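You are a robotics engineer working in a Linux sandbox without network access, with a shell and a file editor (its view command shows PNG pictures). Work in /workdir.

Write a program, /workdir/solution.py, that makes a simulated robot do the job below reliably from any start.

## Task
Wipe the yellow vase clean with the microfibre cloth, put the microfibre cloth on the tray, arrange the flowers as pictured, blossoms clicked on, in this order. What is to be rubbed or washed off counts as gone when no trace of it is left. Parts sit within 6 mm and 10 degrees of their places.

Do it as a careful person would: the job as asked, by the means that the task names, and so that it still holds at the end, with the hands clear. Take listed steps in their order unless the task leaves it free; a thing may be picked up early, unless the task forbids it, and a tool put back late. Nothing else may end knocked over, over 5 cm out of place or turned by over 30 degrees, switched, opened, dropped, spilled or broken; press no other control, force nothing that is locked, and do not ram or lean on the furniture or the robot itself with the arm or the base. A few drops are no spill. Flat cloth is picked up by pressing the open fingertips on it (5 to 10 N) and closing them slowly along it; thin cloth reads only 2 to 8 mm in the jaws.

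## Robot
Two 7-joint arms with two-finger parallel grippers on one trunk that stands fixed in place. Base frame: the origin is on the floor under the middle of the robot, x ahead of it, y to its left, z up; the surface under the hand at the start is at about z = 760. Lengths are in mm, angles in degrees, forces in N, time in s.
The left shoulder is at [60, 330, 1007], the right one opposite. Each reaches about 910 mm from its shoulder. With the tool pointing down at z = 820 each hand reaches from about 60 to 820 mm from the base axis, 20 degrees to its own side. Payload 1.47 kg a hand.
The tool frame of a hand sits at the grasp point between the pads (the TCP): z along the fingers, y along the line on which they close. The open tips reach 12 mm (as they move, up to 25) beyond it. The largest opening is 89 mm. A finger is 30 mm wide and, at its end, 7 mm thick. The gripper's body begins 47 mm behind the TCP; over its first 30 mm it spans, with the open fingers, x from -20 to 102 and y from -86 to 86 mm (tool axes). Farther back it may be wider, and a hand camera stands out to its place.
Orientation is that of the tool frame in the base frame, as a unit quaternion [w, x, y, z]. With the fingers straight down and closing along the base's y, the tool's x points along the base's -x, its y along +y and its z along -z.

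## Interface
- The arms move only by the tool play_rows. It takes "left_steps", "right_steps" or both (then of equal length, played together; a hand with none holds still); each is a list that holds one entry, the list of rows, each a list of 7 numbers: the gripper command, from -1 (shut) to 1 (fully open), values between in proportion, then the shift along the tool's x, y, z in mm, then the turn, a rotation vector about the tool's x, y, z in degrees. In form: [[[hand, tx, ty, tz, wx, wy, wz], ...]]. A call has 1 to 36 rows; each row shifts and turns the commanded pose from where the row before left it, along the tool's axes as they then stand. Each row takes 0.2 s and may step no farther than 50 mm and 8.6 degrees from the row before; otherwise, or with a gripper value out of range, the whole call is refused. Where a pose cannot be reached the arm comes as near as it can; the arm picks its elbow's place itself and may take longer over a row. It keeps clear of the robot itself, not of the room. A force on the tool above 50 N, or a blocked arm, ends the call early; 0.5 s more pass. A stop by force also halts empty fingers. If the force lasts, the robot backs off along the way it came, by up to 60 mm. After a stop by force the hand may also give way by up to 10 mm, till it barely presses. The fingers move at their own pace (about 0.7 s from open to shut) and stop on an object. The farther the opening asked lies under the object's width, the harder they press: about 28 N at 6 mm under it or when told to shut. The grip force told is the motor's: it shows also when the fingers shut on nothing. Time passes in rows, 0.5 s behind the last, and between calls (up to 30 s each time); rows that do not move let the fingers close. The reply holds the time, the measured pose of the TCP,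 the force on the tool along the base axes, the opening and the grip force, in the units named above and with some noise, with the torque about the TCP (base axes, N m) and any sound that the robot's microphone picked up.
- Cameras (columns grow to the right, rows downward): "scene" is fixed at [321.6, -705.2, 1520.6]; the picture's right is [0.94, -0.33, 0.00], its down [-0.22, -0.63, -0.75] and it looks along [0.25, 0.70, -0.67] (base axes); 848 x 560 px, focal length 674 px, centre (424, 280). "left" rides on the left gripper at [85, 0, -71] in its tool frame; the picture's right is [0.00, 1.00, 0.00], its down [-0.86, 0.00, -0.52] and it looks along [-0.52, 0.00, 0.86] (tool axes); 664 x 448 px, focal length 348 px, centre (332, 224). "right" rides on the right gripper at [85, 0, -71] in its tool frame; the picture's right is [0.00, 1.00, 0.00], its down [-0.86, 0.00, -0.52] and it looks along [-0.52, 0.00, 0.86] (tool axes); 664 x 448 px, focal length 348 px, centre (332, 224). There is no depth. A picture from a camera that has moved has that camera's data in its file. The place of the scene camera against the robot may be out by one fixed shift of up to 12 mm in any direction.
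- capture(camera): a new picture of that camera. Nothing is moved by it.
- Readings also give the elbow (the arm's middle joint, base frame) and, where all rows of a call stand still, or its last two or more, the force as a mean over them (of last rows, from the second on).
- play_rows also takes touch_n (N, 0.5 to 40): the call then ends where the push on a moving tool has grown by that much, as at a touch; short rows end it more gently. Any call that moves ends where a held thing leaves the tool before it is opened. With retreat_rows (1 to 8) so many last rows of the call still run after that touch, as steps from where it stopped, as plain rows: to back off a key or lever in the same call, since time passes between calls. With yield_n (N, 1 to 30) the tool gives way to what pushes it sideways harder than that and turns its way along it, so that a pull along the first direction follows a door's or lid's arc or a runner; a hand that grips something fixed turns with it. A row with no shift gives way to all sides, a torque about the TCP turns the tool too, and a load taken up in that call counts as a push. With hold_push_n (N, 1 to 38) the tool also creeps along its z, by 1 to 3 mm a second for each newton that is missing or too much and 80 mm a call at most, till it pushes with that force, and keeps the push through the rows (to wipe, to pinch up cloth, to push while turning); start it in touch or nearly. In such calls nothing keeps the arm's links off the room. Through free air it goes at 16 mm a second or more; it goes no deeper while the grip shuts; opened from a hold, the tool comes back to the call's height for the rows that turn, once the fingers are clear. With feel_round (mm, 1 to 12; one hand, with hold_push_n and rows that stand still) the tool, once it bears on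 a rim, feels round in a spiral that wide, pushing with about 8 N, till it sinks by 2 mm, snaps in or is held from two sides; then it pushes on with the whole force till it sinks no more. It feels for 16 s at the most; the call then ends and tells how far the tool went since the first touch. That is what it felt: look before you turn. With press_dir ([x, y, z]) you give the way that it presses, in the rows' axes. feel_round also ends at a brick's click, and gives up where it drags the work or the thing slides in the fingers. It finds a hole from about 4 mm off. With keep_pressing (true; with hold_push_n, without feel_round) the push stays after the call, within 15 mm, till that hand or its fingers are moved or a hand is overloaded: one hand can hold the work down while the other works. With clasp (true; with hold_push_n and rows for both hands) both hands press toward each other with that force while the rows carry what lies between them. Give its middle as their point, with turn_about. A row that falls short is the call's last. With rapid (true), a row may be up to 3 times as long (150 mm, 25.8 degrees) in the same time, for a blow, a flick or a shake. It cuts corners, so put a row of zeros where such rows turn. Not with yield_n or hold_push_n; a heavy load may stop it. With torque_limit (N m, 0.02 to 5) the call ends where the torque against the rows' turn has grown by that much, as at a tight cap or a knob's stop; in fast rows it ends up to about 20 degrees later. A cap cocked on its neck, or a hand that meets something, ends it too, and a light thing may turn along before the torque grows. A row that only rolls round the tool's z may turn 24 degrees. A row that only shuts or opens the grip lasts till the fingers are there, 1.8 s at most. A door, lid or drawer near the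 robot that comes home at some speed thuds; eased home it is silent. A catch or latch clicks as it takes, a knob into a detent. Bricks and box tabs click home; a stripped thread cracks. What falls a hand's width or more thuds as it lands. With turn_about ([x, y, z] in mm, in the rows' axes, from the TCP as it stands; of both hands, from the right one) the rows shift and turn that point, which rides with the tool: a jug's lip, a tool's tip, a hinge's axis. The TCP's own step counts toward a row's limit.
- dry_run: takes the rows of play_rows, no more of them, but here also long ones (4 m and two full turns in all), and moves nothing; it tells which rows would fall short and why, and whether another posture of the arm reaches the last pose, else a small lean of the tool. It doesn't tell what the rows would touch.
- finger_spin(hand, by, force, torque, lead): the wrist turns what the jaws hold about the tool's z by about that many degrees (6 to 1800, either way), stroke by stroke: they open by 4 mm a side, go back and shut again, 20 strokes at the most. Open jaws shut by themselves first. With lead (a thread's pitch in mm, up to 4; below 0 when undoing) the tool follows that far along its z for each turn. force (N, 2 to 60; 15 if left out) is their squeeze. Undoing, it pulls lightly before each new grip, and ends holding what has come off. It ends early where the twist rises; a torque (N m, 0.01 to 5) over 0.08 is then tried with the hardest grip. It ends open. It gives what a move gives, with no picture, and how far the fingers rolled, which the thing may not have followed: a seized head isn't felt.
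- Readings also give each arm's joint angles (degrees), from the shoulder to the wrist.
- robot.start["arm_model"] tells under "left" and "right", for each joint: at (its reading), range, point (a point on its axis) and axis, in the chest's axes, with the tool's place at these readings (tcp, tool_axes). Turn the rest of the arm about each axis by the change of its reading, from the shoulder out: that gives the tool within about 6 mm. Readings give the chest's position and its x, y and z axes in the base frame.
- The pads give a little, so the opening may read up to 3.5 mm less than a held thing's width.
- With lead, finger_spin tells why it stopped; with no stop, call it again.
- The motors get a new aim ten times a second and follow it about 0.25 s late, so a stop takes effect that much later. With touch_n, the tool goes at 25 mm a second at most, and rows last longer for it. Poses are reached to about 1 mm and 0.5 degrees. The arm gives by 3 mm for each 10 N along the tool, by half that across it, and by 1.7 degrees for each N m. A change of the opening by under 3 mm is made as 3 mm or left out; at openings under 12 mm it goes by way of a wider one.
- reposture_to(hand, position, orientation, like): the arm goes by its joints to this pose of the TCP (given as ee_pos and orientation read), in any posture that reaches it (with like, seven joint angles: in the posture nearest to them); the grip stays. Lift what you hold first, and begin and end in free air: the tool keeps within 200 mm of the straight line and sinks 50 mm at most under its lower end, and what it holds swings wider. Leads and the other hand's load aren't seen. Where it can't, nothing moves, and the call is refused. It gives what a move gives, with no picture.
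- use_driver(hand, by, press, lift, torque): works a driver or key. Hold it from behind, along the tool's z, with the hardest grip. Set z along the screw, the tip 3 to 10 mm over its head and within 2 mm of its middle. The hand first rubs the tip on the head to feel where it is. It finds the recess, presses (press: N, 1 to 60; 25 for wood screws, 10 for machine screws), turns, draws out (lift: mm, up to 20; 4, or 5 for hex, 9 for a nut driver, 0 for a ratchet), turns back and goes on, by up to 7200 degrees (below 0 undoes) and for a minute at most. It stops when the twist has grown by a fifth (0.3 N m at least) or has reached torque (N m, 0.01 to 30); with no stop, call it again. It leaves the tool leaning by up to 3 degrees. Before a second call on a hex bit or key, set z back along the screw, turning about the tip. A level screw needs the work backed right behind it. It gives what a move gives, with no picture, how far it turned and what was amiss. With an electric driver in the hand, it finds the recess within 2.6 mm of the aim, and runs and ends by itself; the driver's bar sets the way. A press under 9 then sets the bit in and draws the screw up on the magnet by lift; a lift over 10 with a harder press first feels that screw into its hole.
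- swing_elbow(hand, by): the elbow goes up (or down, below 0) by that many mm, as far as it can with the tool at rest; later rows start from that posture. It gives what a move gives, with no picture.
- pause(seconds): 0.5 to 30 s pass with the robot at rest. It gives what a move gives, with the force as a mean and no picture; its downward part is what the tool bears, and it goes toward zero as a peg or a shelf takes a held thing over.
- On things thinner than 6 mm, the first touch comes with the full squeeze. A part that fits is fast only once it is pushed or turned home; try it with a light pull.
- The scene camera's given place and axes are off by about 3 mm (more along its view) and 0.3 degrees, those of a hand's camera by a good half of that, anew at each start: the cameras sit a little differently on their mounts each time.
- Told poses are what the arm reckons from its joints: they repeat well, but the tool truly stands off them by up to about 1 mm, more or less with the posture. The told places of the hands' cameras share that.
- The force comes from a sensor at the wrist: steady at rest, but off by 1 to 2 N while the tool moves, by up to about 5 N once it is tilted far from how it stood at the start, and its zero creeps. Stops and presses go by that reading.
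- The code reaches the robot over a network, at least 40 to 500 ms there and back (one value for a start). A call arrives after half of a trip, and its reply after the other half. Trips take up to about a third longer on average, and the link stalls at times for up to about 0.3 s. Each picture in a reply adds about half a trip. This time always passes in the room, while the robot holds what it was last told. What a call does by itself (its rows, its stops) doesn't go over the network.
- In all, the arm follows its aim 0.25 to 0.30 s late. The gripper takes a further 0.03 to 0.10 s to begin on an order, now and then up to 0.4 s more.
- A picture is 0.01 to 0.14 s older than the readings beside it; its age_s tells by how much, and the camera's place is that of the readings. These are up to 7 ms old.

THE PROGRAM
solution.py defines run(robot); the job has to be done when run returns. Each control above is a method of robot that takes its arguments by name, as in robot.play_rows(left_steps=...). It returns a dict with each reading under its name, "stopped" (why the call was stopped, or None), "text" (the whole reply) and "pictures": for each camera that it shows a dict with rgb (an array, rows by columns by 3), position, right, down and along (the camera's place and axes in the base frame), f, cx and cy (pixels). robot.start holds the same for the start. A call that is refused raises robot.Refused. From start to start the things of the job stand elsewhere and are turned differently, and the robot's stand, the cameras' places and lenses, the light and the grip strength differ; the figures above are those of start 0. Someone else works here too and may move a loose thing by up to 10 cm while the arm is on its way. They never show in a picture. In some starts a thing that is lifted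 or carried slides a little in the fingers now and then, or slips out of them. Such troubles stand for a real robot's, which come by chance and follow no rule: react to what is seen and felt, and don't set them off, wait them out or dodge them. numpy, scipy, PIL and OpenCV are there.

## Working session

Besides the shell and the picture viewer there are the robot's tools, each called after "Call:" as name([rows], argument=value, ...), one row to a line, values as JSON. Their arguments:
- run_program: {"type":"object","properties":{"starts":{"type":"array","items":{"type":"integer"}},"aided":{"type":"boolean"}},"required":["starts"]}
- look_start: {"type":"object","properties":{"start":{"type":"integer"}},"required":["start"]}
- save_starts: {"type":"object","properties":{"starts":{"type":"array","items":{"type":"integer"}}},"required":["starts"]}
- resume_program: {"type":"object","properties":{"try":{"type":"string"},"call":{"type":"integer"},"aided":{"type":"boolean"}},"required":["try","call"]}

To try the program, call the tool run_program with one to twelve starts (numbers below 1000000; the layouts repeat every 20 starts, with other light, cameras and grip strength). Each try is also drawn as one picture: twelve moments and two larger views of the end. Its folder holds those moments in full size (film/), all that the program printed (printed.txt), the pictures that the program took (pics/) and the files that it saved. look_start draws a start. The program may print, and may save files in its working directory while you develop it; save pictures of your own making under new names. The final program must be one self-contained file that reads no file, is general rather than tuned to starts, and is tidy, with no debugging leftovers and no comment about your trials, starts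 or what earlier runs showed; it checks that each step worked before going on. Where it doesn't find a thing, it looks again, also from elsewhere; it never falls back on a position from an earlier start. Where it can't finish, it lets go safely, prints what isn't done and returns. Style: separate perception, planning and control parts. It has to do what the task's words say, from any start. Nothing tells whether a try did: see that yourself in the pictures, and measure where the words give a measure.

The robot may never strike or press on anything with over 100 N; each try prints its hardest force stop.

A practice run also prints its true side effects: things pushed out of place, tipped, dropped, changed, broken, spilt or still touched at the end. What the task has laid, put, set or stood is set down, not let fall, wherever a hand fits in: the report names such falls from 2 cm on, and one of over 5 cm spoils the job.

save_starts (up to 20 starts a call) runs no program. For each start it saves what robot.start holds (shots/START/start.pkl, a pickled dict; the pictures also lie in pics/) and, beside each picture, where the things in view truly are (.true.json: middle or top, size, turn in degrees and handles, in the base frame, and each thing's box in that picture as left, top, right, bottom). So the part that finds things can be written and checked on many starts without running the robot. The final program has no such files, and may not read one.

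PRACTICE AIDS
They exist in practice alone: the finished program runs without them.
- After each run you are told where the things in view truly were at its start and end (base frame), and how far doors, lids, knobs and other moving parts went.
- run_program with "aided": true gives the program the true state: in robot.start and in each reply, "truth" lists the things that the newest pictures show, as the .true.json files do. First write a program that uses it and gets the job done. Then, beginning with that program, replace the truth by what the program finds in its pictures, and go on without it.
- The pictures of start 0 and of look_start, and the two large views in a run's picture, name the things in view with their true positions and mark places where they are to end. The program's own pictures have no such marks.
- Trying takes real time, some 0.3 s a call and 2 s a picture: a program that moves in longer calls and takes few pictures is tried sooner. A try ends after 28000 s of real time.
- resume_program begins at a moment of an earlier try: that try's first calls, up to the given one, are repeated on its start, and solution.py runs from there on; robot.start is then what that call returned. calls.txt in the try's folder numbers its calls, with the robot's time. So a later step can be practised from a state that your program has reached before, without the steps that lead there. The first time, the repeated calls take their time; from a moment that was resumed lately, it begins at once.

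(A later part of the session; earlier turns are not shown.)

```bash
cd /workdir; grep -v "#" runs/028_start2014/log.txt | awk '$1>120' | cut -c1-170 | head -90; cat dev/t1.py | cut -c1-250
```

```text
 120.3   301   touch -> True 14.98 
 139.4   596   fit1 hold_vase VASE_LOOK 1@14 0.56 d [-0.1, 0.2, 0.0] [-0.1, 0.2, 0.0] no truth
 143.7   675   touch -> False 0.55 
 148.8   765   touch -> True 19.22 
 165.3  1074 LAY_CLOTH
 179.4  1280   touch -> True 17.96 
 183.0  1299 FIND_TRACE
 189.0  1311   find_trace -> None
 189.0  1311 TURN_VASE 82.95
 193.2  1318   fit2 hold_vase VASE_LOOK 1@17 0.49 d [3.9, -1.2, 0.0] [3.9, -1.2, 0.0] no truth
 196.5  1322   touch -> False 0.67 
 203.7  1337   turn_vase -> 20.19
 203.7  1337 CHECK_CLOTH
 213.4  1354 PICK holder None
 213.4  1354   pick -> l tube36 c0.6 [276, -217, 826] t1 a0
 232.1  1385   relocate -> fit3 holder 0.76 [ 279. -214.  788.] no truth
 232.1  1385   pick -> l tube36 c0.2 [279, -215, 826] t1 a0
 238.3  1395   touch -> False 0.83 
 240.1  1398   seize -> left tube 13.2
 243.6  1405 SEAT None l  c0.2 [428, 168, 948] t0 
 252.7  1433   fit4 find_held Pholder 5@27 0.61 d [-0.6, -0.7, 0.2] [0.9, -0.8, 0.2] no truth
 252.7  1433   fit5 seat VASE_LOOK 5@27 0.55 d [2.5, 0.2, 0.0] [2.5, 0.2, 0.0] no truth
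 252.7  1434   fit6 seat MOUTH_LOOK 5@27 0.43 d [-2.8, -0.7, 0.0] [-2.8, -0.7, 0.0] no truth
 259.9  1449   touch -> True 10.31 
 259.9  1449   feel_in -> 0.03
 268.2  1465   fit7 seat Pholder 3@31 0.78 d [-1.1, 0.2, -0.9] [-1.4, 0.1, -0.9] no truth
 268.2  1465 PICK sprig 0
 268.2  1465   pick -> l bud30 c0.5 [464, -177, 900] t7 a0
 278.3  1484   fit8 find_standing BUD_LOOK 3@34 0.66 d [0.7, 0.9, 0.2] [3.3, 1.3, 0.4] no truth
 278.3  1484   relocate -> fit9 sprig 0.66 [ 470. -168.  831.] no truth
 278.3  1484   pick -> l bud30 c0.2 [467, -175, 898] t6 a0
 281.0  1489 PICK sprig 0
 281.0  1489   pick -> l bud30 c0.2 [467, -175, 898] t6 a0
 289.2  1505   fit10 find_standing BUD_LOOK 6@38 0.67 d [-0.7, 0.2, -0.0] [0.1, 0.2, 0.0] no truth
 289.2  1505   relocate -> fit11 sprig 0.67 [ 470. -168.  831.] no truth
 289.2  1505   pick -> l bud30 c0.2 [467, -174, 898] t6 a0
 292.0  1510 PICK sprig 0
 292.0  1510   pick -> l bud30 c0.2 [467, -174, 898] t6 a0
 299.9  1526   fit12 find_standing BUD_LOOK 9@42 0.67 d [-0.4, 0.1, -0.0] [0.1, -0.1, -0.0] no truth
 299.9  1526   relocate -> fit13 sprig 0.67 [ 470. -167.  831.] no truth
 299.9  1526   pick -> l bud30 c0.2 [468, -174, 898] t6 a0
 303.2  1532 PICK sprig 0
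 303.2  1533   pick -> l bud30 c0.2 [468, -174, 898] t6 a0
 311.1  1551   fit14 find_standing BUD_LOOK 12@46 0.68 d [-0.1, -0.0, -0.0] [0.1, -0.1, -0.0] no truth
 311.1  1551   relocate -> fit15 sprig 0.68 [ 470. -167.  831.] no truth
 311.1  1552   pick -> l bud30 c0.2 [468, -174, 898] t6 a0
 314.9  1557 PICK sprig 0
 314.9  1558   pick -> l bud30 c0.2 [468, -174, 898] t6 a0
 322.7  1575   fit16 find_standing BUD_LOOK 12@50 0.66 d [-0.0, -0.0, -0.0] [0.1, -0.1, -0.0] no truth
 322.7  1575   relocate -> fit17 sprig 0.66 [ 470. -167.  831.] no truth
 322.7  1576   pick -> l bud30 c0.2 [468, -174, 898] t6 a0
 326.6  1582 PICK sprig 0
 326.6  1582   pick -> l bud30 c0.2 [468, -174, 898] t6 a0
 334.6  1598   fit18 find_standing BUD_LOOK 12@54 0.66 d [0.1, -0.1, -0.0] [0.1, -0.1, -0.0] no truth
 334.6  1598   relocate -> fit19 sprig 0.66 [ 470. -167.  831.] no truth
 334.6  1598   pick -> l bud30 c0.2 [468, -174, 898] t6 a0
 338.3  1604 PICK sprig 0
 338.3  1604   pick -> l bud30 c0.2 [468, -174, 898] t6 a0
 346.1  1619   fit20 find_standing BUD_LOOK 12@58 0.66 d [0.1, -0.1, -0.0] [0.1, -0.1, -0.0] no truth
 346.1  1619   relocate -> fit21 sprig 0.66 [ 470. -167.  831.] no truth
 346.1  1620   pick -> l bud30 c0.2 [468, -174, 898] t6 a0
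 350.1  1626 PICK sprig 0
 350.1  1626   pick -> l bud30 c0.2 [468, -174, 898] t6 a0
 358.1  1642   fit22 find_standing BUD_LOOK 12@62 0.66 d [0.4, -0.2, -0.0] [0.1, -0.1, -0.0] no truth
 358.1  1642   relocate -> fit23 sprig 0.66 [ 470. -167.  831.] no truth
 358.1  1642   pick -> l bud30 c0.2 [468, -174, 898] t6 a0
 362.1  1648 PICK sprig 0
 362.1  1648   pick -> l bud30 c0.2 [468, -174, 898] t6 a0
 370.3  1664   fit24 find_standing BUD_LOOK 12@66 0.67 d [0.2, -0.2, -0.0] [0.1, -0.1, -0.0] no truth
 370.3  1664   relocate -> fit25 sprig 0.67 [ 470. -167.  831.] no truth
 370.3  1664   pick -> l bud30 c0.2 [468, -174, 898] t6 a0
 374.0  1669 PICK sprig 0
 374.0  1670   pick -> l bud30 c0.2 [468, -174, 898] t6 a0
 381.8  1686   fit26 find_standing BUD_LOOK 12@70 0.67 d [0.3, -0.1, -0.0] [0.2, -0.2, -0.0] no truth
 381.8  1686   relocate -> fit27 sprig 0.67 [ 470. -168.  831.] no truth
 381.8  1686   pick -> l bud30 c0.2 [468, -174, 898] t6 a0
 385.6  1691 PICK sprig 0
 385.6  1691   pick -> l bud30 c0.2 [468, -174, 898] t6 a0
 393.5  1707   fit28 find_standing BUD_LOOK 12@74 0.68 d [-0.0, -0.3, -0.0] [0.1, -0.1, -0.0] no truth
 393.5  1707   relocate -> fit29 sprig 0.68 [ 470. -168.  831.] no truth
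 393.5  1707   pick -> l bud30 c0.2 [468, -174, 898] t6 a0
 397.0  1713 PICK sprig 0
 397.0  1713   pick -> l bud30 c0.2 [468, -174, 898] t6 a0
 405.0  1728   fit30 find_standing BUD_LOOK 12@78 0.68 d [0.0, -0.4, -0.0] [0.1, -0.1, -0.0] no truth
 405.0  1728   relocate -> fit31 sprig 0.68 [ 470. -168.  831.] no truth
 405.0  1729   pick -> l bud30 c0.2 [468, -174, 898] t6 a0
 408.5  1734 PICK sprig 0
 408.5  1734   pick -> l bud30 c0.2 [468, -174, 898] t6 a0
 416.3  1751   fit32 find_standing BUD_LOOK 12@82 0.68 d [0.1, -0.2, -0.0] [0.0, -0.0, -0.0] no truth
 416.3  1751   relocate -> fit33 sprig 0.68 [ 470. -168.  831.] no truth
import os,sys,traceback
START=int(os.getcwd().split('start')[-1]); FITS=[]; SPY=[None]; NTROUBLE=[0]
np.set_printoptions(suppress=True,precision=1)
_vi,_vw=View.__init__,View.within
def _init(s,p,pieces): _vi(s,p,pieces); s.shot=NSHOT[0]-1; s.base=pose()
def _within(s,place): v=_vw(s,place); v.base=place; return v
_vs=View.shared_with
def _shared(s,views): v=_vs(s,views); v.extra=[w.shot for w in views]; return v
View.__init__,View.within,View.shared_with=_init,_within,_shared
def lookname(look):
    if look is STEM_LOOK: return 'STEM_LOOK'
    if look.colour in('pink','white') and look.reach==120: return 'P'+look.colour
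    for n,d in (('P',PART_LOOKS),('H',HELD_LOOKS)):
        for k,v in d.items():
            if v is look: return n+k
    return next((k for k,v in globals().items() if v is look and k.endswith('_LOOK')),'?')
def vs_truth(kind,place):
    n={'white':'white b','vase':'yellow'}.get(kind,kind); T=things(SPY[0],n)
    c=carry(place,PART_MIDDLES.get(kind,72)*Z)
    if not T: return 'no truth'
    t=min(T,key=lambda t:norm(c-t['centre'])); return 'err %s tilt %.0f/%s'%(c-t['centre'],angle_between(axis_of(place),Z),t.get('tilt'))
def record(who,views,look,place,out,a,k):
    n=lookname(look); kind={'TOP_LOOK':'sprig','BUD_LOOK':'sprig','STEM_LOOK':'sprig','VASE_LOOK':'vase'}.get(n,n[1:])
    FITS.append(dict(who=who,look=n,shots=[(v.shot,v.base) for v in views],extra=getattr(views[0],'extra',[]),before=place,after=out[0],score=out[1],args=a,kw=k)); pickle.dump(FITS,open('fits.pkl','wb'))
    top={'sprig':111,'holder':50}.get(kind,22)
    log('  fit%d'%(len(FITS)-1),who,n,'%d@%d'%(len(views)+len(FITS[-1]['extra']),views[-1].shot),'%.2f'%out[1],'d',origin(out[0])-origin(place),carry(out[0],top*Z)-carry(place,top*Z),vs_truth(kind,views[-1].base@out[0]))
_fit,_track=fit,track
def fit(views,look,place,*a,**k):
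    out=_fit(views,look,place,*a,**k); who=sys._getframe(1).f_code.co_name
    if who=='refit_part': who=sys._getframe(2).f_code.co_name
    if who in('near','seat','hold_vase','follow') and views: record(who,views,look,place,out,a,k)
    return out
def track(views,look,place,*a,**k):
    out=_track(views,look,place,*a,**k); record(sys._getframe(1).f_code.co_name,views,look,place,out,a,k); return out
def spy_on(cls,name,before=None,after=None):
    f=cls.__dict__[name]; static=isinstance(f,staticmethod); f=f.__func__ if static else f
    def g(*a,**k):
        if before: log(name.upper(),*before(*a,**k))
        r=f(*a,**k)
        if after: log(' ',name,'->',*after(r,*a,**k))
        return r
    setattr(cls,name,staticmethod(g) if static else g)
def show(p): return '%s %.2f %s %s'%(p.kind,p.score,p.middle().round(),vs_truth(p.kind,p.place))
def show_plan(p): return (p.side[0],p.grip.name+str(p.grip.opening) if p.grip else '','c%.1f'%p.cost,origin(p.tool).round().astype(int).tolist(),'t%.0f'%angle_between(axis_of(p.tool),-Z),'a%.0f'%angle_between(axis_of(p.tool),-axis_of(p.part.place)) i
spy_on(Cell,'survey',lambda s:(),lambda r,s:['%s %.2f'%(p.kind[:2],p.score) for p in s.scene.loose])
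def _rel(r,s,views,part):
    FITS.append(dict(who='relocate',look='P'+part.kind,shots=[(v.shot,v.base) for v in views],before=part.place,after=part.place,score=part.score)); pickle.dump(FITS,open('fits.pkl','wb'))
    return 'fit%d'%(len(FITS)-1),show(part)
spy_on(Cell,'relocate',None,_rel)
spy_on(Planner,'pick',None,lambda r,*a:show_plan(r))
spy_on(Florist,'pick',lambda s,*a:a); spy_on(Florist,'hand_over',lambda s,g,a,b:show_plan(a)); spy_on(Florist,'seek',lambda s,t:(t,)); spy_on(Planner,'flank',None,lambda r,*a,**k:show_plan(r)); spy_on(Florist,'set_down',lambda s,a:(a.side,))
for n in('seat','plant','click'): spy_on(Florist,n,lambda s,arm,plan,tube:(tube,)+show_plan(plan))
spy_on(Arm,'seize',None,lambda r,s,p,g:(s.side,g.name,s.opening))
spy_on(Arm,'touch',None,lambda r,s,goal,force,**k:(r,norm(origin(goal)-origin(s.tool)),s.heard))
spy_on(Arm,'press',None,lambda r,s,force,*a,**k:(force,origin(s.tool),s.heard))
spy_on(Florist,'nudge',lambda s,t:(t,)); spy_on(Job,'check',lambda s:())
for n in('inspect','find_trace'): spy_on(Wiper,n,lambda s:(),lambda r,s:(r,))
spy_on(Wiper,'turn_vase',lambda s,t:(t,),lambda r,s,t:(s.turned,))
for n in('rub','pinch_cloth','lay_cloth','check_cloth'): spy_on(Wiper,n,lambda s,*a:())
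spy_on(Florist,'shove',lambda a,p,w:(a.side,p.kind,w)); spy_on(Florist,'feel_in',None,lambda r,*a:(r,))
if 500<=START<600:
    _fetch=Planner.fetch; SHOVED=collections.Counter(); _sh=Florist.shove
    def fetch(s,parts,tube):
        if parts[0].kind!='holder' and SHOVED[parts[0].kind]<{'white':1}.get(parts[0].kind,2):
            for p in parts:
                r=cheapest(s._shoves(p,tube)) if p.score>CLEAR else None
                if r: log('  shoveplan',*show_plan(r),r.way); return r
        return _fetch(s,parts,tube)
    def shv(a,p,w): SHOVED[p.kind]+=1; return _sh(a,p,w)
    Planner.fetch=fetch; Florist.shove=staticmethod(shv)
class Enough(BaseException): pass
def print(*a):
    log('PRINT',*a)
    if sys.exception() is not None and not isinstance(sys.exception(),Trouble): log(traceback.format_exc())
    if str(a[0]).startswith('Trouble'):
        NTROUBLE[0]+=1
        if NTROUBLE[0]>=MAX_TROUBLE: raise Enough
_run=run
def run(robot):
    SPY[0]=robot=Spy(robot)
    try:
        if NO_WIPE(START):
            def skip(s): s.cloth_away=s.clean=True
            Wiper.advance=Wiper.check_cloth=skip
        if NO_FLOWERS(START): Scene.steps_left_=Scene.steps_left; Florist.advance=lambda *a:(_ for _ in ()).throw(Enough())
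        _run(robot)
    except Enough: log('ENOUGH')
    except Exception: log(traceback.format_exc())
    log('END')
```

```bash
cd /workdir; grep -v "#" runs/028_start2004/log.txt | awk '$1>600 && $1<1100' | cut -c1-170
```

```text
 605.1  2265 PLANT 4 r  c0.3 [325, -30, 1009] t20 
 612.9  2286   fit31 find_held STEM_LOOK 5@109 0.51 d [-1.5, -1.9, 1.0] [2.2, -0.6, 1.1] no truth
 612.9  2287   fit32 near Pholder 5@109 0.59 d [-1.5, 1.5, -0.6] [-1.5, 1.5, -0.6] no truth
 618.1  2299   touch -> True 35.29 
 624.9  2316   touch -> True 10.81 
 624.9  2316   feel_in -> -1.46
 632.2  2335   fit33 find_planted BUD_LOOK 4@115 0.69 d [1.0, 0.9, -1.9] [-2.6, -1.9, -3.6] no truth
 632.2  2335 PICK white 0
 632.2  2336   pick -> l petals50 c0.7 [259, -246, 804] t10 a10
 650.3  2370   relocate -> fit34 white 0.75 [ 257. -251.  774.] no truth
 650.3  2370   pick -> l petals50 c0.3 [257, -251, 797] t1 a0
 660.5  2384   touch -> False 0.99 
 661.6  2386   seize -> left petals 31.5
 666.7  2398 CLICK 0 l  c0.1 [364, 21, 1054] t3 
 673.7  2420   fit35 find_held Hwhite 5@124 0.57 d [-0.8, 1.0, -1.1] [-1.1, 2.6, -1.0] no truth
 673.7  2423   fit36 find_planted BUD_LOOK 5@124 0.60 d [-0.9, 0.1, 0.5] [5.6, -0.5, 0.3] no truth
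 676.9  2430   fit37 find_swayed BUD_LOOK 1@125 0.48 d [1.0, 0.3, -0.1] [1.0, 0.3, -0.1] no truth
 680.0  2437   touch -> True 12.89 
 681.9  2443   fit38 find_swayed BUD_LOOK 1@126 0.48 d [6.2, 1.9, -0.3] [6.2, 1.9, -0.3] no truth
 685.9  2452   touch -> True 6.13 
 685.9  2452   feel_in -> -0.7
 687.2  2456   press -> 15 [381.2, 18.1, 1053.6] 
 688.6  2460   press -> 18 [380.8, 18.6, 1049.0] 
 697.3  2482   fit39 find_crowned Pwhite 4@130 0.05 d [4.2, -4.2, -0.6] [5.2, -5.1, -0.6] no truth
 697.3  2482   fit40 near Pholder 4@130 0.39 d [5.5, -1.0, -0.2] [5.5, -1.0, -0.2] no truth
 697.3  2483   fit41 near Pholder 4@130 0.32 d [0.4, -0.5, -0.0] [0.4, -0.5, -0.0] no truth
 697.3  2484   fit42 find_crowned Pwhite 4@130 0.05 d [4.2, -4.2, -0.6] [5.2, -5.1, -0.6] no truth
 697.3  2484 SEEK 0
 697.3  2484   flank -> l  c5.8 [375, -4, 1123] t20 
 697.3  2485   flank -> r  c6.0 [375, -4, 1123] t20 
 710.0  2508   fit43 find_crowned Pwhite 4@134 0.04 d [-0.6, 1.5, 0.3] [-0.7, 1.8, 0.3] no truth
 710.0  2509   fit44 near Pholder 4@134 0.35 d [2.4, -2.1, -0.2] [2.4, -2.1, -0.2] no truth
 710.0  2510   fit45 near Pholder 4@134 0.32 d [0.3, 0.2, -0.0] [0.3, 0.2, -0.0] no truth
 710.0  2510   fit46 find_crowned Pwhite 4@134 0.04 d [-0.6, 1.5, 0.3] [-0.7, 1.8, 0.3] no truth
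 710.0  2510   flank -> l  c5.8 [390, 8, 1122] t22 
 710.0  2511   flank -> r  c6.0 [390, 8, 1122] t22 
 721.8  2531   fit47 find_crowned Pwhite 4@138 0.07 d [6.0, 2.6, -0.9] [7.3, 3.2, -0.9] no truth
 721.8  2532   fit48 near Pholder 4@138 0.31 d [5.1, -1.9, -0.9] [5.1, -1.9, -0.9] no truth
 721.8  2533   fit49 near Pholder 4@138 0.32 d [-1.0, -1.7, 0.6] [-1.0, -1.7, 0.6] no truth
 721.8  2533   fit50 find_crowned Pwhite 4@138 0.07 d [6.0, 2.6, -0.9] [7.3, 3.2, -0.9] no truth
 721.8  2534   flank -> l  c6.0 [375, 29, 1123] t20 
 721.8  2534   flank -> r  c6.1 [375, 29, 1123] t20 
 734.2  2558   fit51 find_crowned Pwhite 4@142 0.09 d [-3.1, 2.8, -1.0] [-3.8, 3.5, -1.0] no truth
 734.2  2559   fit52 near Pholder 4@142 0.39 d [6.4, 1.9, -0.5] [6.4, 1.9, -0.5] no truth
 734.2  2560   fit53 near Pholder 4@142 0.30 d [0.0, 0.1, 0.2] [0.0, 0.1, 0.2] no truth
 734.2  2562   fit54 find_crowned Pwhite 4@142 0.09 d [-3.1, 2.8, -1.0] [-3.8, 3.5, -1.0] no truth
 734.2  2562 PRINT Trouble: a flower is not seen in its place.
 734.2  2562 SURVEY
 766.3  2614   fit55 near Pholder 8@150 0.20 d [3.2, 3.6, -0.3] [3.2, 3.6, -0.3] no truth
 766.3  2615   fit56 near Pholder 8@150 0.09 d [2.0, 0.9, -0.4] [2.0, 0.9, -0.4] no truth
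 766.3  2637   survey -> wh 0.22 wh 0.20 pi 0.61 pi 0.52 pi 0.47 pi 0.43
 766.3  2637 PICK white 0
 766.3  2641   pick -> none
 766.3  2643   pick -> r sides50 c10.2 [501, -118, 796] t0 a72
 801.5  2693 PRINT Trouble: the white blossom is not where it was seen.
 801.5  2693 PICK white 0
 801.5  2694   pick -> none
 801.5  2695   pick -> none
 801.5  2695 PRINT Trouble: no white blossom is seen within reach.
 801.5  2695 SURVEY
 847.5  2765   fit57 near Pholder 8@161 0.24 d [4.2, -1.8, 1.7] [4.2, -1.8, 1.7] no truth
 847.5  2766   fit58 near Pholder 8@161 0.21 d [1.4, -1.2, 1.3] [1.4, -1.2, 1.3] no truth
 847.5  2784   survey -> wh 0.23 pi 0.50 pi 0.45 pi 0.44 pi 0.44
 847.5  2784 PICK white 0
 847.5  2785   pick -> r sides50 c10.0 [487, -108, 796] t0 a70
 878.7  2834 PRINT Trouble: the white blossom is not where it was seen.
 878.7  2834 PICK white 0
 878.7  2834 PRINT Trouble: no white blossom is seen within reach.
 878.7  2834 SURVEY
 920.8  2889   fit59 near Pholder 7@171 0.18 d [4.3, 4.2, 0.2] [4.3, 4.2, 0.2] no truth
 920.8  2889   fit60 near Pholder 7@171 0.15 d [-0.2, -3.0, 0.9] [-0.2, -3.0, 0.9] no truth
 920.8  2909   survey -> wh 0.23 wh 0.21 wh 0.19 pi 0.56 pi 0.51 pi 0.48 pi 0.47
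 920.8  2909 PICK white 0
 920.8  2912   pick -> r sides50 c9.5 [198, -565, 790] t20 a85
 950.0  2952 PRINT Trouble: the white blossom is not where it was seen.
 950.0  2952 PICK white 0
 950.0  2955   pick -> l sides50 c11.9 [314, -88, 791] t20 a77
 978.5  2999   relocate -> fit61 white 0.40 [296. -87. 776.] no truth
 978.5  2999   pick -> l petals50 c2.9 [297, -89, 799] t7 a10
 978.5  2999 PICK white 0
 978.5  3000   pick -> l petals50 c2.9 [297, -89, 799] t7 a10
 991.7  3026   relocate -> fit62 white 0.29 [294. -87. 775.] no truth
 991.7  3026   pick -> l petals50 c2.5 [293, -89, 798] t9 a10
1000.8  3039   touch -> False 0.78 thud
1002.2  3041   seize -> left petals 31.5
1013.0  3060 CLICK 0 l  c0.1 [371, 11, 1057] t11 
1021.0  3080   fit63 find_held Hwhite 5@186 0.81 d [-0.3, 1.7, -0.7] [-0.5, 0.8, -0.7] no truth
1021.0  3081   fit64 find_planted BUD_LOOK 5@186 0.72 d [-0.5, -0.3, 0.8] [3.0, 1.8, 0.8] no truth
1024.2  3087   fit65 find_swayed BUD_LOOK 1@187 0.64 d [-0.3, -0.2, 0.0] [-0.3, -0.2, 0.0] no truth
1028.2  3093   touch -> True 7.06 
1028.2  3093   feel_in -> 0.25
1029.5  3097   press -> 15 [369.3, 9.9, 1055.9] snap
1039.7  3116   fit66 find_crowned Pwhite 4@191 0.33 d [5.0, -4.6, -0.3] [6.1, -5.7, -0.3] no truth
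1039.7  3116 PICK pink 2
1039.7  3116   pick -> l petals50 c0.4 [294, -80, 795] t10 a10
1049.9  3131 PRINT Trouble: the pink blossom is not where it was seen.
1049.9  3131 SURVEY
1084.4  3180   fit67 near Pholder 8@201 0.20 d [3.2, 3.3, -0.0] [3.2, 3.3, -0.0] no truth
1084.4  3181   fit68 near Pholder 8@201 0.21 d [2.3, 6.4, -0.2] [2.3, 6.4, -0.2] no truth
1084.4  3186   survey -> pi 0.60 pi 0.55 pi 0.47
1084.4  3186 PICK pink 2
1084.4  3186   pick -> r petals50 c0.9 [410, -85, 795] t10 a10
```

```bash
cd /workdir; awk '$1>666 && $1<698' runs/028_start2004/log.txt | grep -v shot | cut -c1-200; cd dev; cat sh.py; python sh.py 028 2004 124 125 126 127 128 130
```

```text
 666.7  2398    #435 repo l [364.1, 23.0, 1085.8] F [-0.3, 0.0, -0.2] w 31.5 q [44, -11, 0, 109, 2, 80, 56]   
 666.7  2398 CLICK 0 l  c0.1 [364, 21, 1054] t3 
 667.7  2401    #436 play l [372.5, -11.1, 1088.4] F [-0.3, 0.1, 0.5] w 31.5 q [45, -5, 2, 103, 2, 80, 58]   
 669.2  2405    #438 play l [398.7, 30.6, 1086.7] F [-0.4, 0.2, 0.3] w 31.5 q [42, -7, -2, 105, 2, 80, 52]   
 670.8  2409    #440 play l [357.2, 57.1, 1083.8] F [-0.4, 0.1, -0.1] w 31.5 q [42, -16, 0, 115, 2, 79, 53]   
 672.4  2414    #442 play l [330.2, 15.5, 1086.5] F [-0.5, 0.1, 0.0] w 31.5 q [44, -14, 4, 113, 3, 79, 59]   
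 673.7  2418    #444 play l [364.5, 22.6, 1087.0] F [-0.4, 0.1, 0.3] w 31.5 q [42, -11, 2, 109, 3, 79, 55]   
 673.7  2420   fit35 find_held Hwhite 5@124 0.57 d [-0.8, 1.0, -1.1] [-1.1, 2.6, -1.0] no truth
 673.7  2423   fit36 find_planted BUD_LOOK 5@124 0.60 d [-0.9, 0.1, 0.5] [5.6, -0.5, 0.3] no truth
 676.9  2428    #446 play l [373.8, 17.2, 1072.3] F [-0.2, 0.1, -0.3] w 31.5 q [42, -7, 1, 108, 5, 79, 54]   
 676.9  2430   fit37 find_swayed BUD_LOOK 1@125 0.48 d [1.0, 0.3, -0.1] [1.0, 0.3, -0.1] no truth
 678.3  2432    #448 play l [374.4, 17.8, 1068.7] F [-0.4, 0.4, -0.2] w 31.5 q [41, -8, 1, 109, 5, 78, 54]   
 680.0  2437    #449 play l [374.8, 17.5, 1062.7] F [-0.2, 0.0, 0.7] w 31.5 q [41, -7, 1, 110, 5, 78, 54] {'touch_n': 2.0}  stopped in row 5 (left hand): the force on the tool changed by as much as wa
 680.0  2437   touch -> True 12.89 
 681.0  2439    #450 play l [374.5, 17.8, 1068.5] F [-0.3, 0.0, -0.2] w 31.5 q [41, -8, 1, 109, 5, 78, 54]   
 681.9  2441    #451 play l [374.0, 16.8, 1071.7] F [-0.3, 0.1, -0.2] w 31.5 q [41, -7, 1, 108, 5, 79, 54]   
 681.9  2443   fit38 find_swayed BUD_LOOK 1@126 0.48 d [6.2, 1.9, -0.3] [6.2, 1.9, -0.3] no truth
 683.4  2446    #453 play l [379.9, 19.2, 1067.3] F [-0.1, 0.2, -0.1] w 31.5 q [41, -7, 1, 108, 5, 78, 53]   
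 685.9  2452    #454 play l [379.9, 18.7, 1054.7] F [-0.4, 0.2, 0.5] w 31.5 q [41, -7, 1, 110, 5, 76, 53] {'touch_n': 2.0}  stopped in row 9 (left hand): the force on the tool changed by as much as wa
 685.9  2452   touch -> True 6.13 
 685.9  2452   feel_in -> -0.7
 687.2  2456    #455 play l [381.2, 18.1, 1053.6] F [0.1, 0.5, 12.8] w 31.5 q [41, -7, 1, 111, 5, 75, 52] {'hold_push_n': 15}  
 687.2  2456   press -> 15 [381.2, 18.1, 1053.6] 
 688.6  2460    #456 play l [380.8, 18.6, 1049.0] F [1.4, 0.9, 11.8] w 31.5 q [41, -7, 1, 112, 6, 75, 52] {'hold_push_n': 18}  
 688.6  2460   press -> 18 [380.8, 18.6, 1049.0] 
 690.1  2463    #457 play l [380.8, 18.9, 1048.2] F [-0.3, -0.1, -0.2] w 49.9 q [41, -7, 1, 112, 6, 75, 52]  thud 
 691.1  2466    #458 play l [381.0, 22.1, 1078.9] F [0.0, 0.3, -0.3] w 49.9 q [40, -7, 1, 106, 5, 80, 52]   
 692.0  2467    #459 play l [382.6, 22.0, 1090.6] F [-0.2, -0.2, -0.2] w 49.9 q [40, -7, 1, 105, 5, 82, 52]   
 692.9  2469    #460 play l [390.3, -13.1, 1092.7] F [-0.5, 0.0, 0.1] w 49.9 q [41, -1, 2, 98, 5, 82, 55]   
 694.4  2472    #462 play l [416.9, 28.7, 1088.0] F [-0.1, 0.0, -0.1] w 49.9 q [38, -3, 0, 100, 5, 82, 49]   
 696.0  2476    #464 play l [374.9, 54.9, 1088.2] F [-0.4, 0.0, 0.1] w 49.9 q [38, -12, 0, 110, 5, 81, 50]   
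 697.3  2479    #466 play l [383.1, 21.7, 1090.5] F [-0.3, 0.0, -0.1] w 49.9 q [39, -7, 2, 104, 5, 82, 52]   
 697.3  2482   fit39 find_crowned Pwhite 4@130 0.05 d [4.2, -4.2, -0.6] [5.2, -5.1, -0.6] no truth
 697.3  2482   fit40 near Pholder 4@130 0.39 d [5.5, -1.0, -0.2] [5.5, -1.0, -0.2] no truth
 697.3  2483   fit41 near Pholder 4@130 0.32 d [0.4, -0.5, -0.0] [0.4, -0.5, -0.0] no truth
 697.3  2484   fit42 find_crowned Pwhite 4@130 0.05 d [4.2, -4.2, -0.6] [5.2, -5.1, -0.6] no truth
 697.3  2484 SEEK 0
 697.3  2484   flank -> l  c5.8 [375, -4, 1123] t20 
 697.3  2485   flank -> r  c6.0 [375, -4, 1123] t20 
"""sh.py RUN START ids [cols] [scale]: montage of shots"""
from fv import *
r,s=sys.argv[1:3]; ims=[]
for i in map(int,sys.argv[3].split(',')):
    p=shot(r,s,i); im=np.ascontiguousarray(p['rgb']).copy(); cv2.putText(im,'%d %s'%(i,p['cam']),(60,20),0,0.7,(255,255,0),2); ims.append(im)
    print(i,[(np.round(t['centre']).astype(int).tolist(),t.get('tilt')) for t in p['truth'] or [] if 'sprig' in t['name']])
mont(ims,'/workdir/v/m.png',int(sys.argv[4]) if len(sys.argv)>4 else 3,float(sys.argv[5]) if len(sys.argv)>5 else 0.75)
124 []Traceback (most recent call last):
  File "/workdir/dev/sh.py", line 7, in <module>
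    mont(ims,'/workdir/v/m.png',int(sys.argv[4]) if len(sys.argv)>4 else 3,float(sys.argv[5]) if len(sys.argv)>5 else 0.75)
    ~~~~^^^^^^^^^^^^^^^^^^^^^^^^^^^^^^^^^^^^^^^^^^^^^^^^^^^^^^^^^^^^^^^^^^^^^^^^^^^^^^^^^^^^^^^^^^^^^^^^^^^^^^^^^^^^^^^^^^^
  File "/workdir/dev/mont.py", line 10, in mont
    if scale!=1: W=cv2.resize(W,None,fx=scale,fy=scale,interpolation=cv2.INTER_CUBIC if scale>1 else cv2.INTER_AREA)
                   ~~~~~~~~~~^^^^^^^^^^^^^^^^^^^^^^^^^^^^^^^^^^^^^^^^^^^^^^^^^^^^^^^^^^^^^^^^^^^^^^^^^^^^^^^^^^^^^^^
cv2.error: OpenCV(4.12.0) /io/opencv/modules/core/src/alloc.cpp:73: error: (-4:Insufficient memory) Failed to allocate 1770999552000 bytes in function 'OutOfMemoryError'
```

View /workdir/v/m.png

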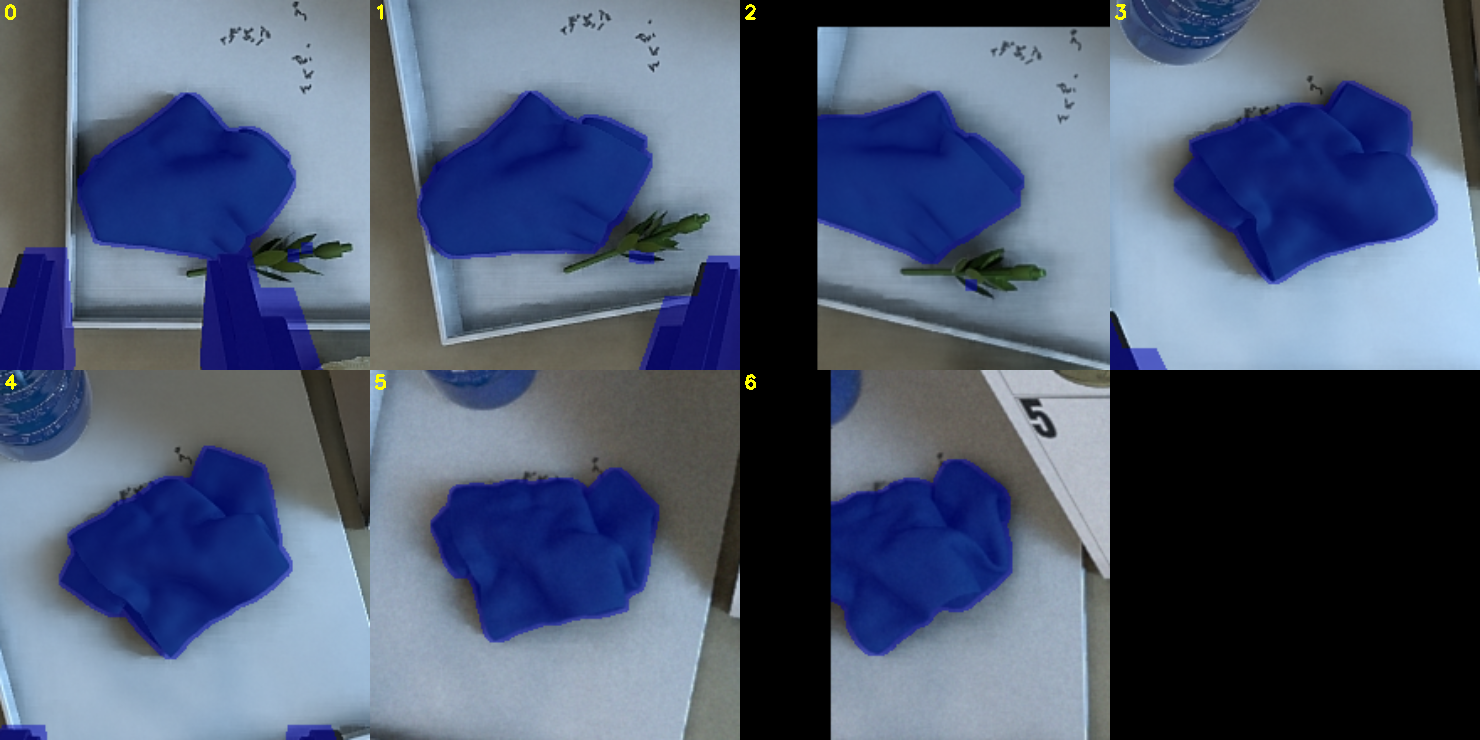

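```bash
cd /workdir/dev; cat fv.py | cut -c1-240; python fv.py 028 2004 36,37,38 90 2
```

```text
"""fv.py RUN START fitids [half] [zoom] : overlay fits"""
from pv import *
def rundir(r,s): return f'/workdir/runs/{r}_start{s}'
def shot(r,s,i): return pickle.load(open(f'{rundir(r,s)}/shot{i:03d}.pkl','rb'))
def fits(r,s): return pickle.load(open(rundir(r,s)+'/fits.pkl','rb'))
def look_of(n): return G[n] if n.endswith('_LOOK') else (PART_LOOKS if n[0]=='P' else HELD_LOOKS)[n[1:]]
def views_for(r,s,f):
    V=[view_of(shot(r,s,i)).within(b) for i,b in f['shots']]
    if f.get('extra'):
        v=V[0].shared_with([view_of(shot(r,s,i)) for i in f['extra']]); v.sample('green',pose()[None],np.zeros((1,3)))
        v.rgb=np.repeat((v.maps['green']*255).astype(np.uint8)[...,None],3,2)//2+v.rgb//2; return [v]
    return V
def mid_of(f,T): return carry(T,{'TOP_LOOK':100,'BUD_LOOK':108,'VASE_LOOK':80,'Rsprig':45,'STEM_LOOK':45,'Psprig':59,'Pholder':30}.get(f['look'],12)*Z)
if __name__=='__main__':
    r,s=sys.argv[1:3]; F=fits(r,s); h=int(sys.argv[4]) if len(sys.argv)>4 else 80; k=float(sys.argv[5]) if len(sys.argv)>5 else 3; ims=[]
    for spec in sys.argv[3].split(','):
        f=F[int(spec.rstrip('lr'))]; V=views_for(r,s,f)
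        for v in (V[-1:] if 'l' in spec else V):
            ims.append(draw(v,[] if 'r' in spec else [(look_of(f['look']),f['after'])],k,(mid_of(f,f['after']),h)))
    mont(ims,'/workdir/v/m.png',max(1,int(1500//(2*h*k))),1.0)
```

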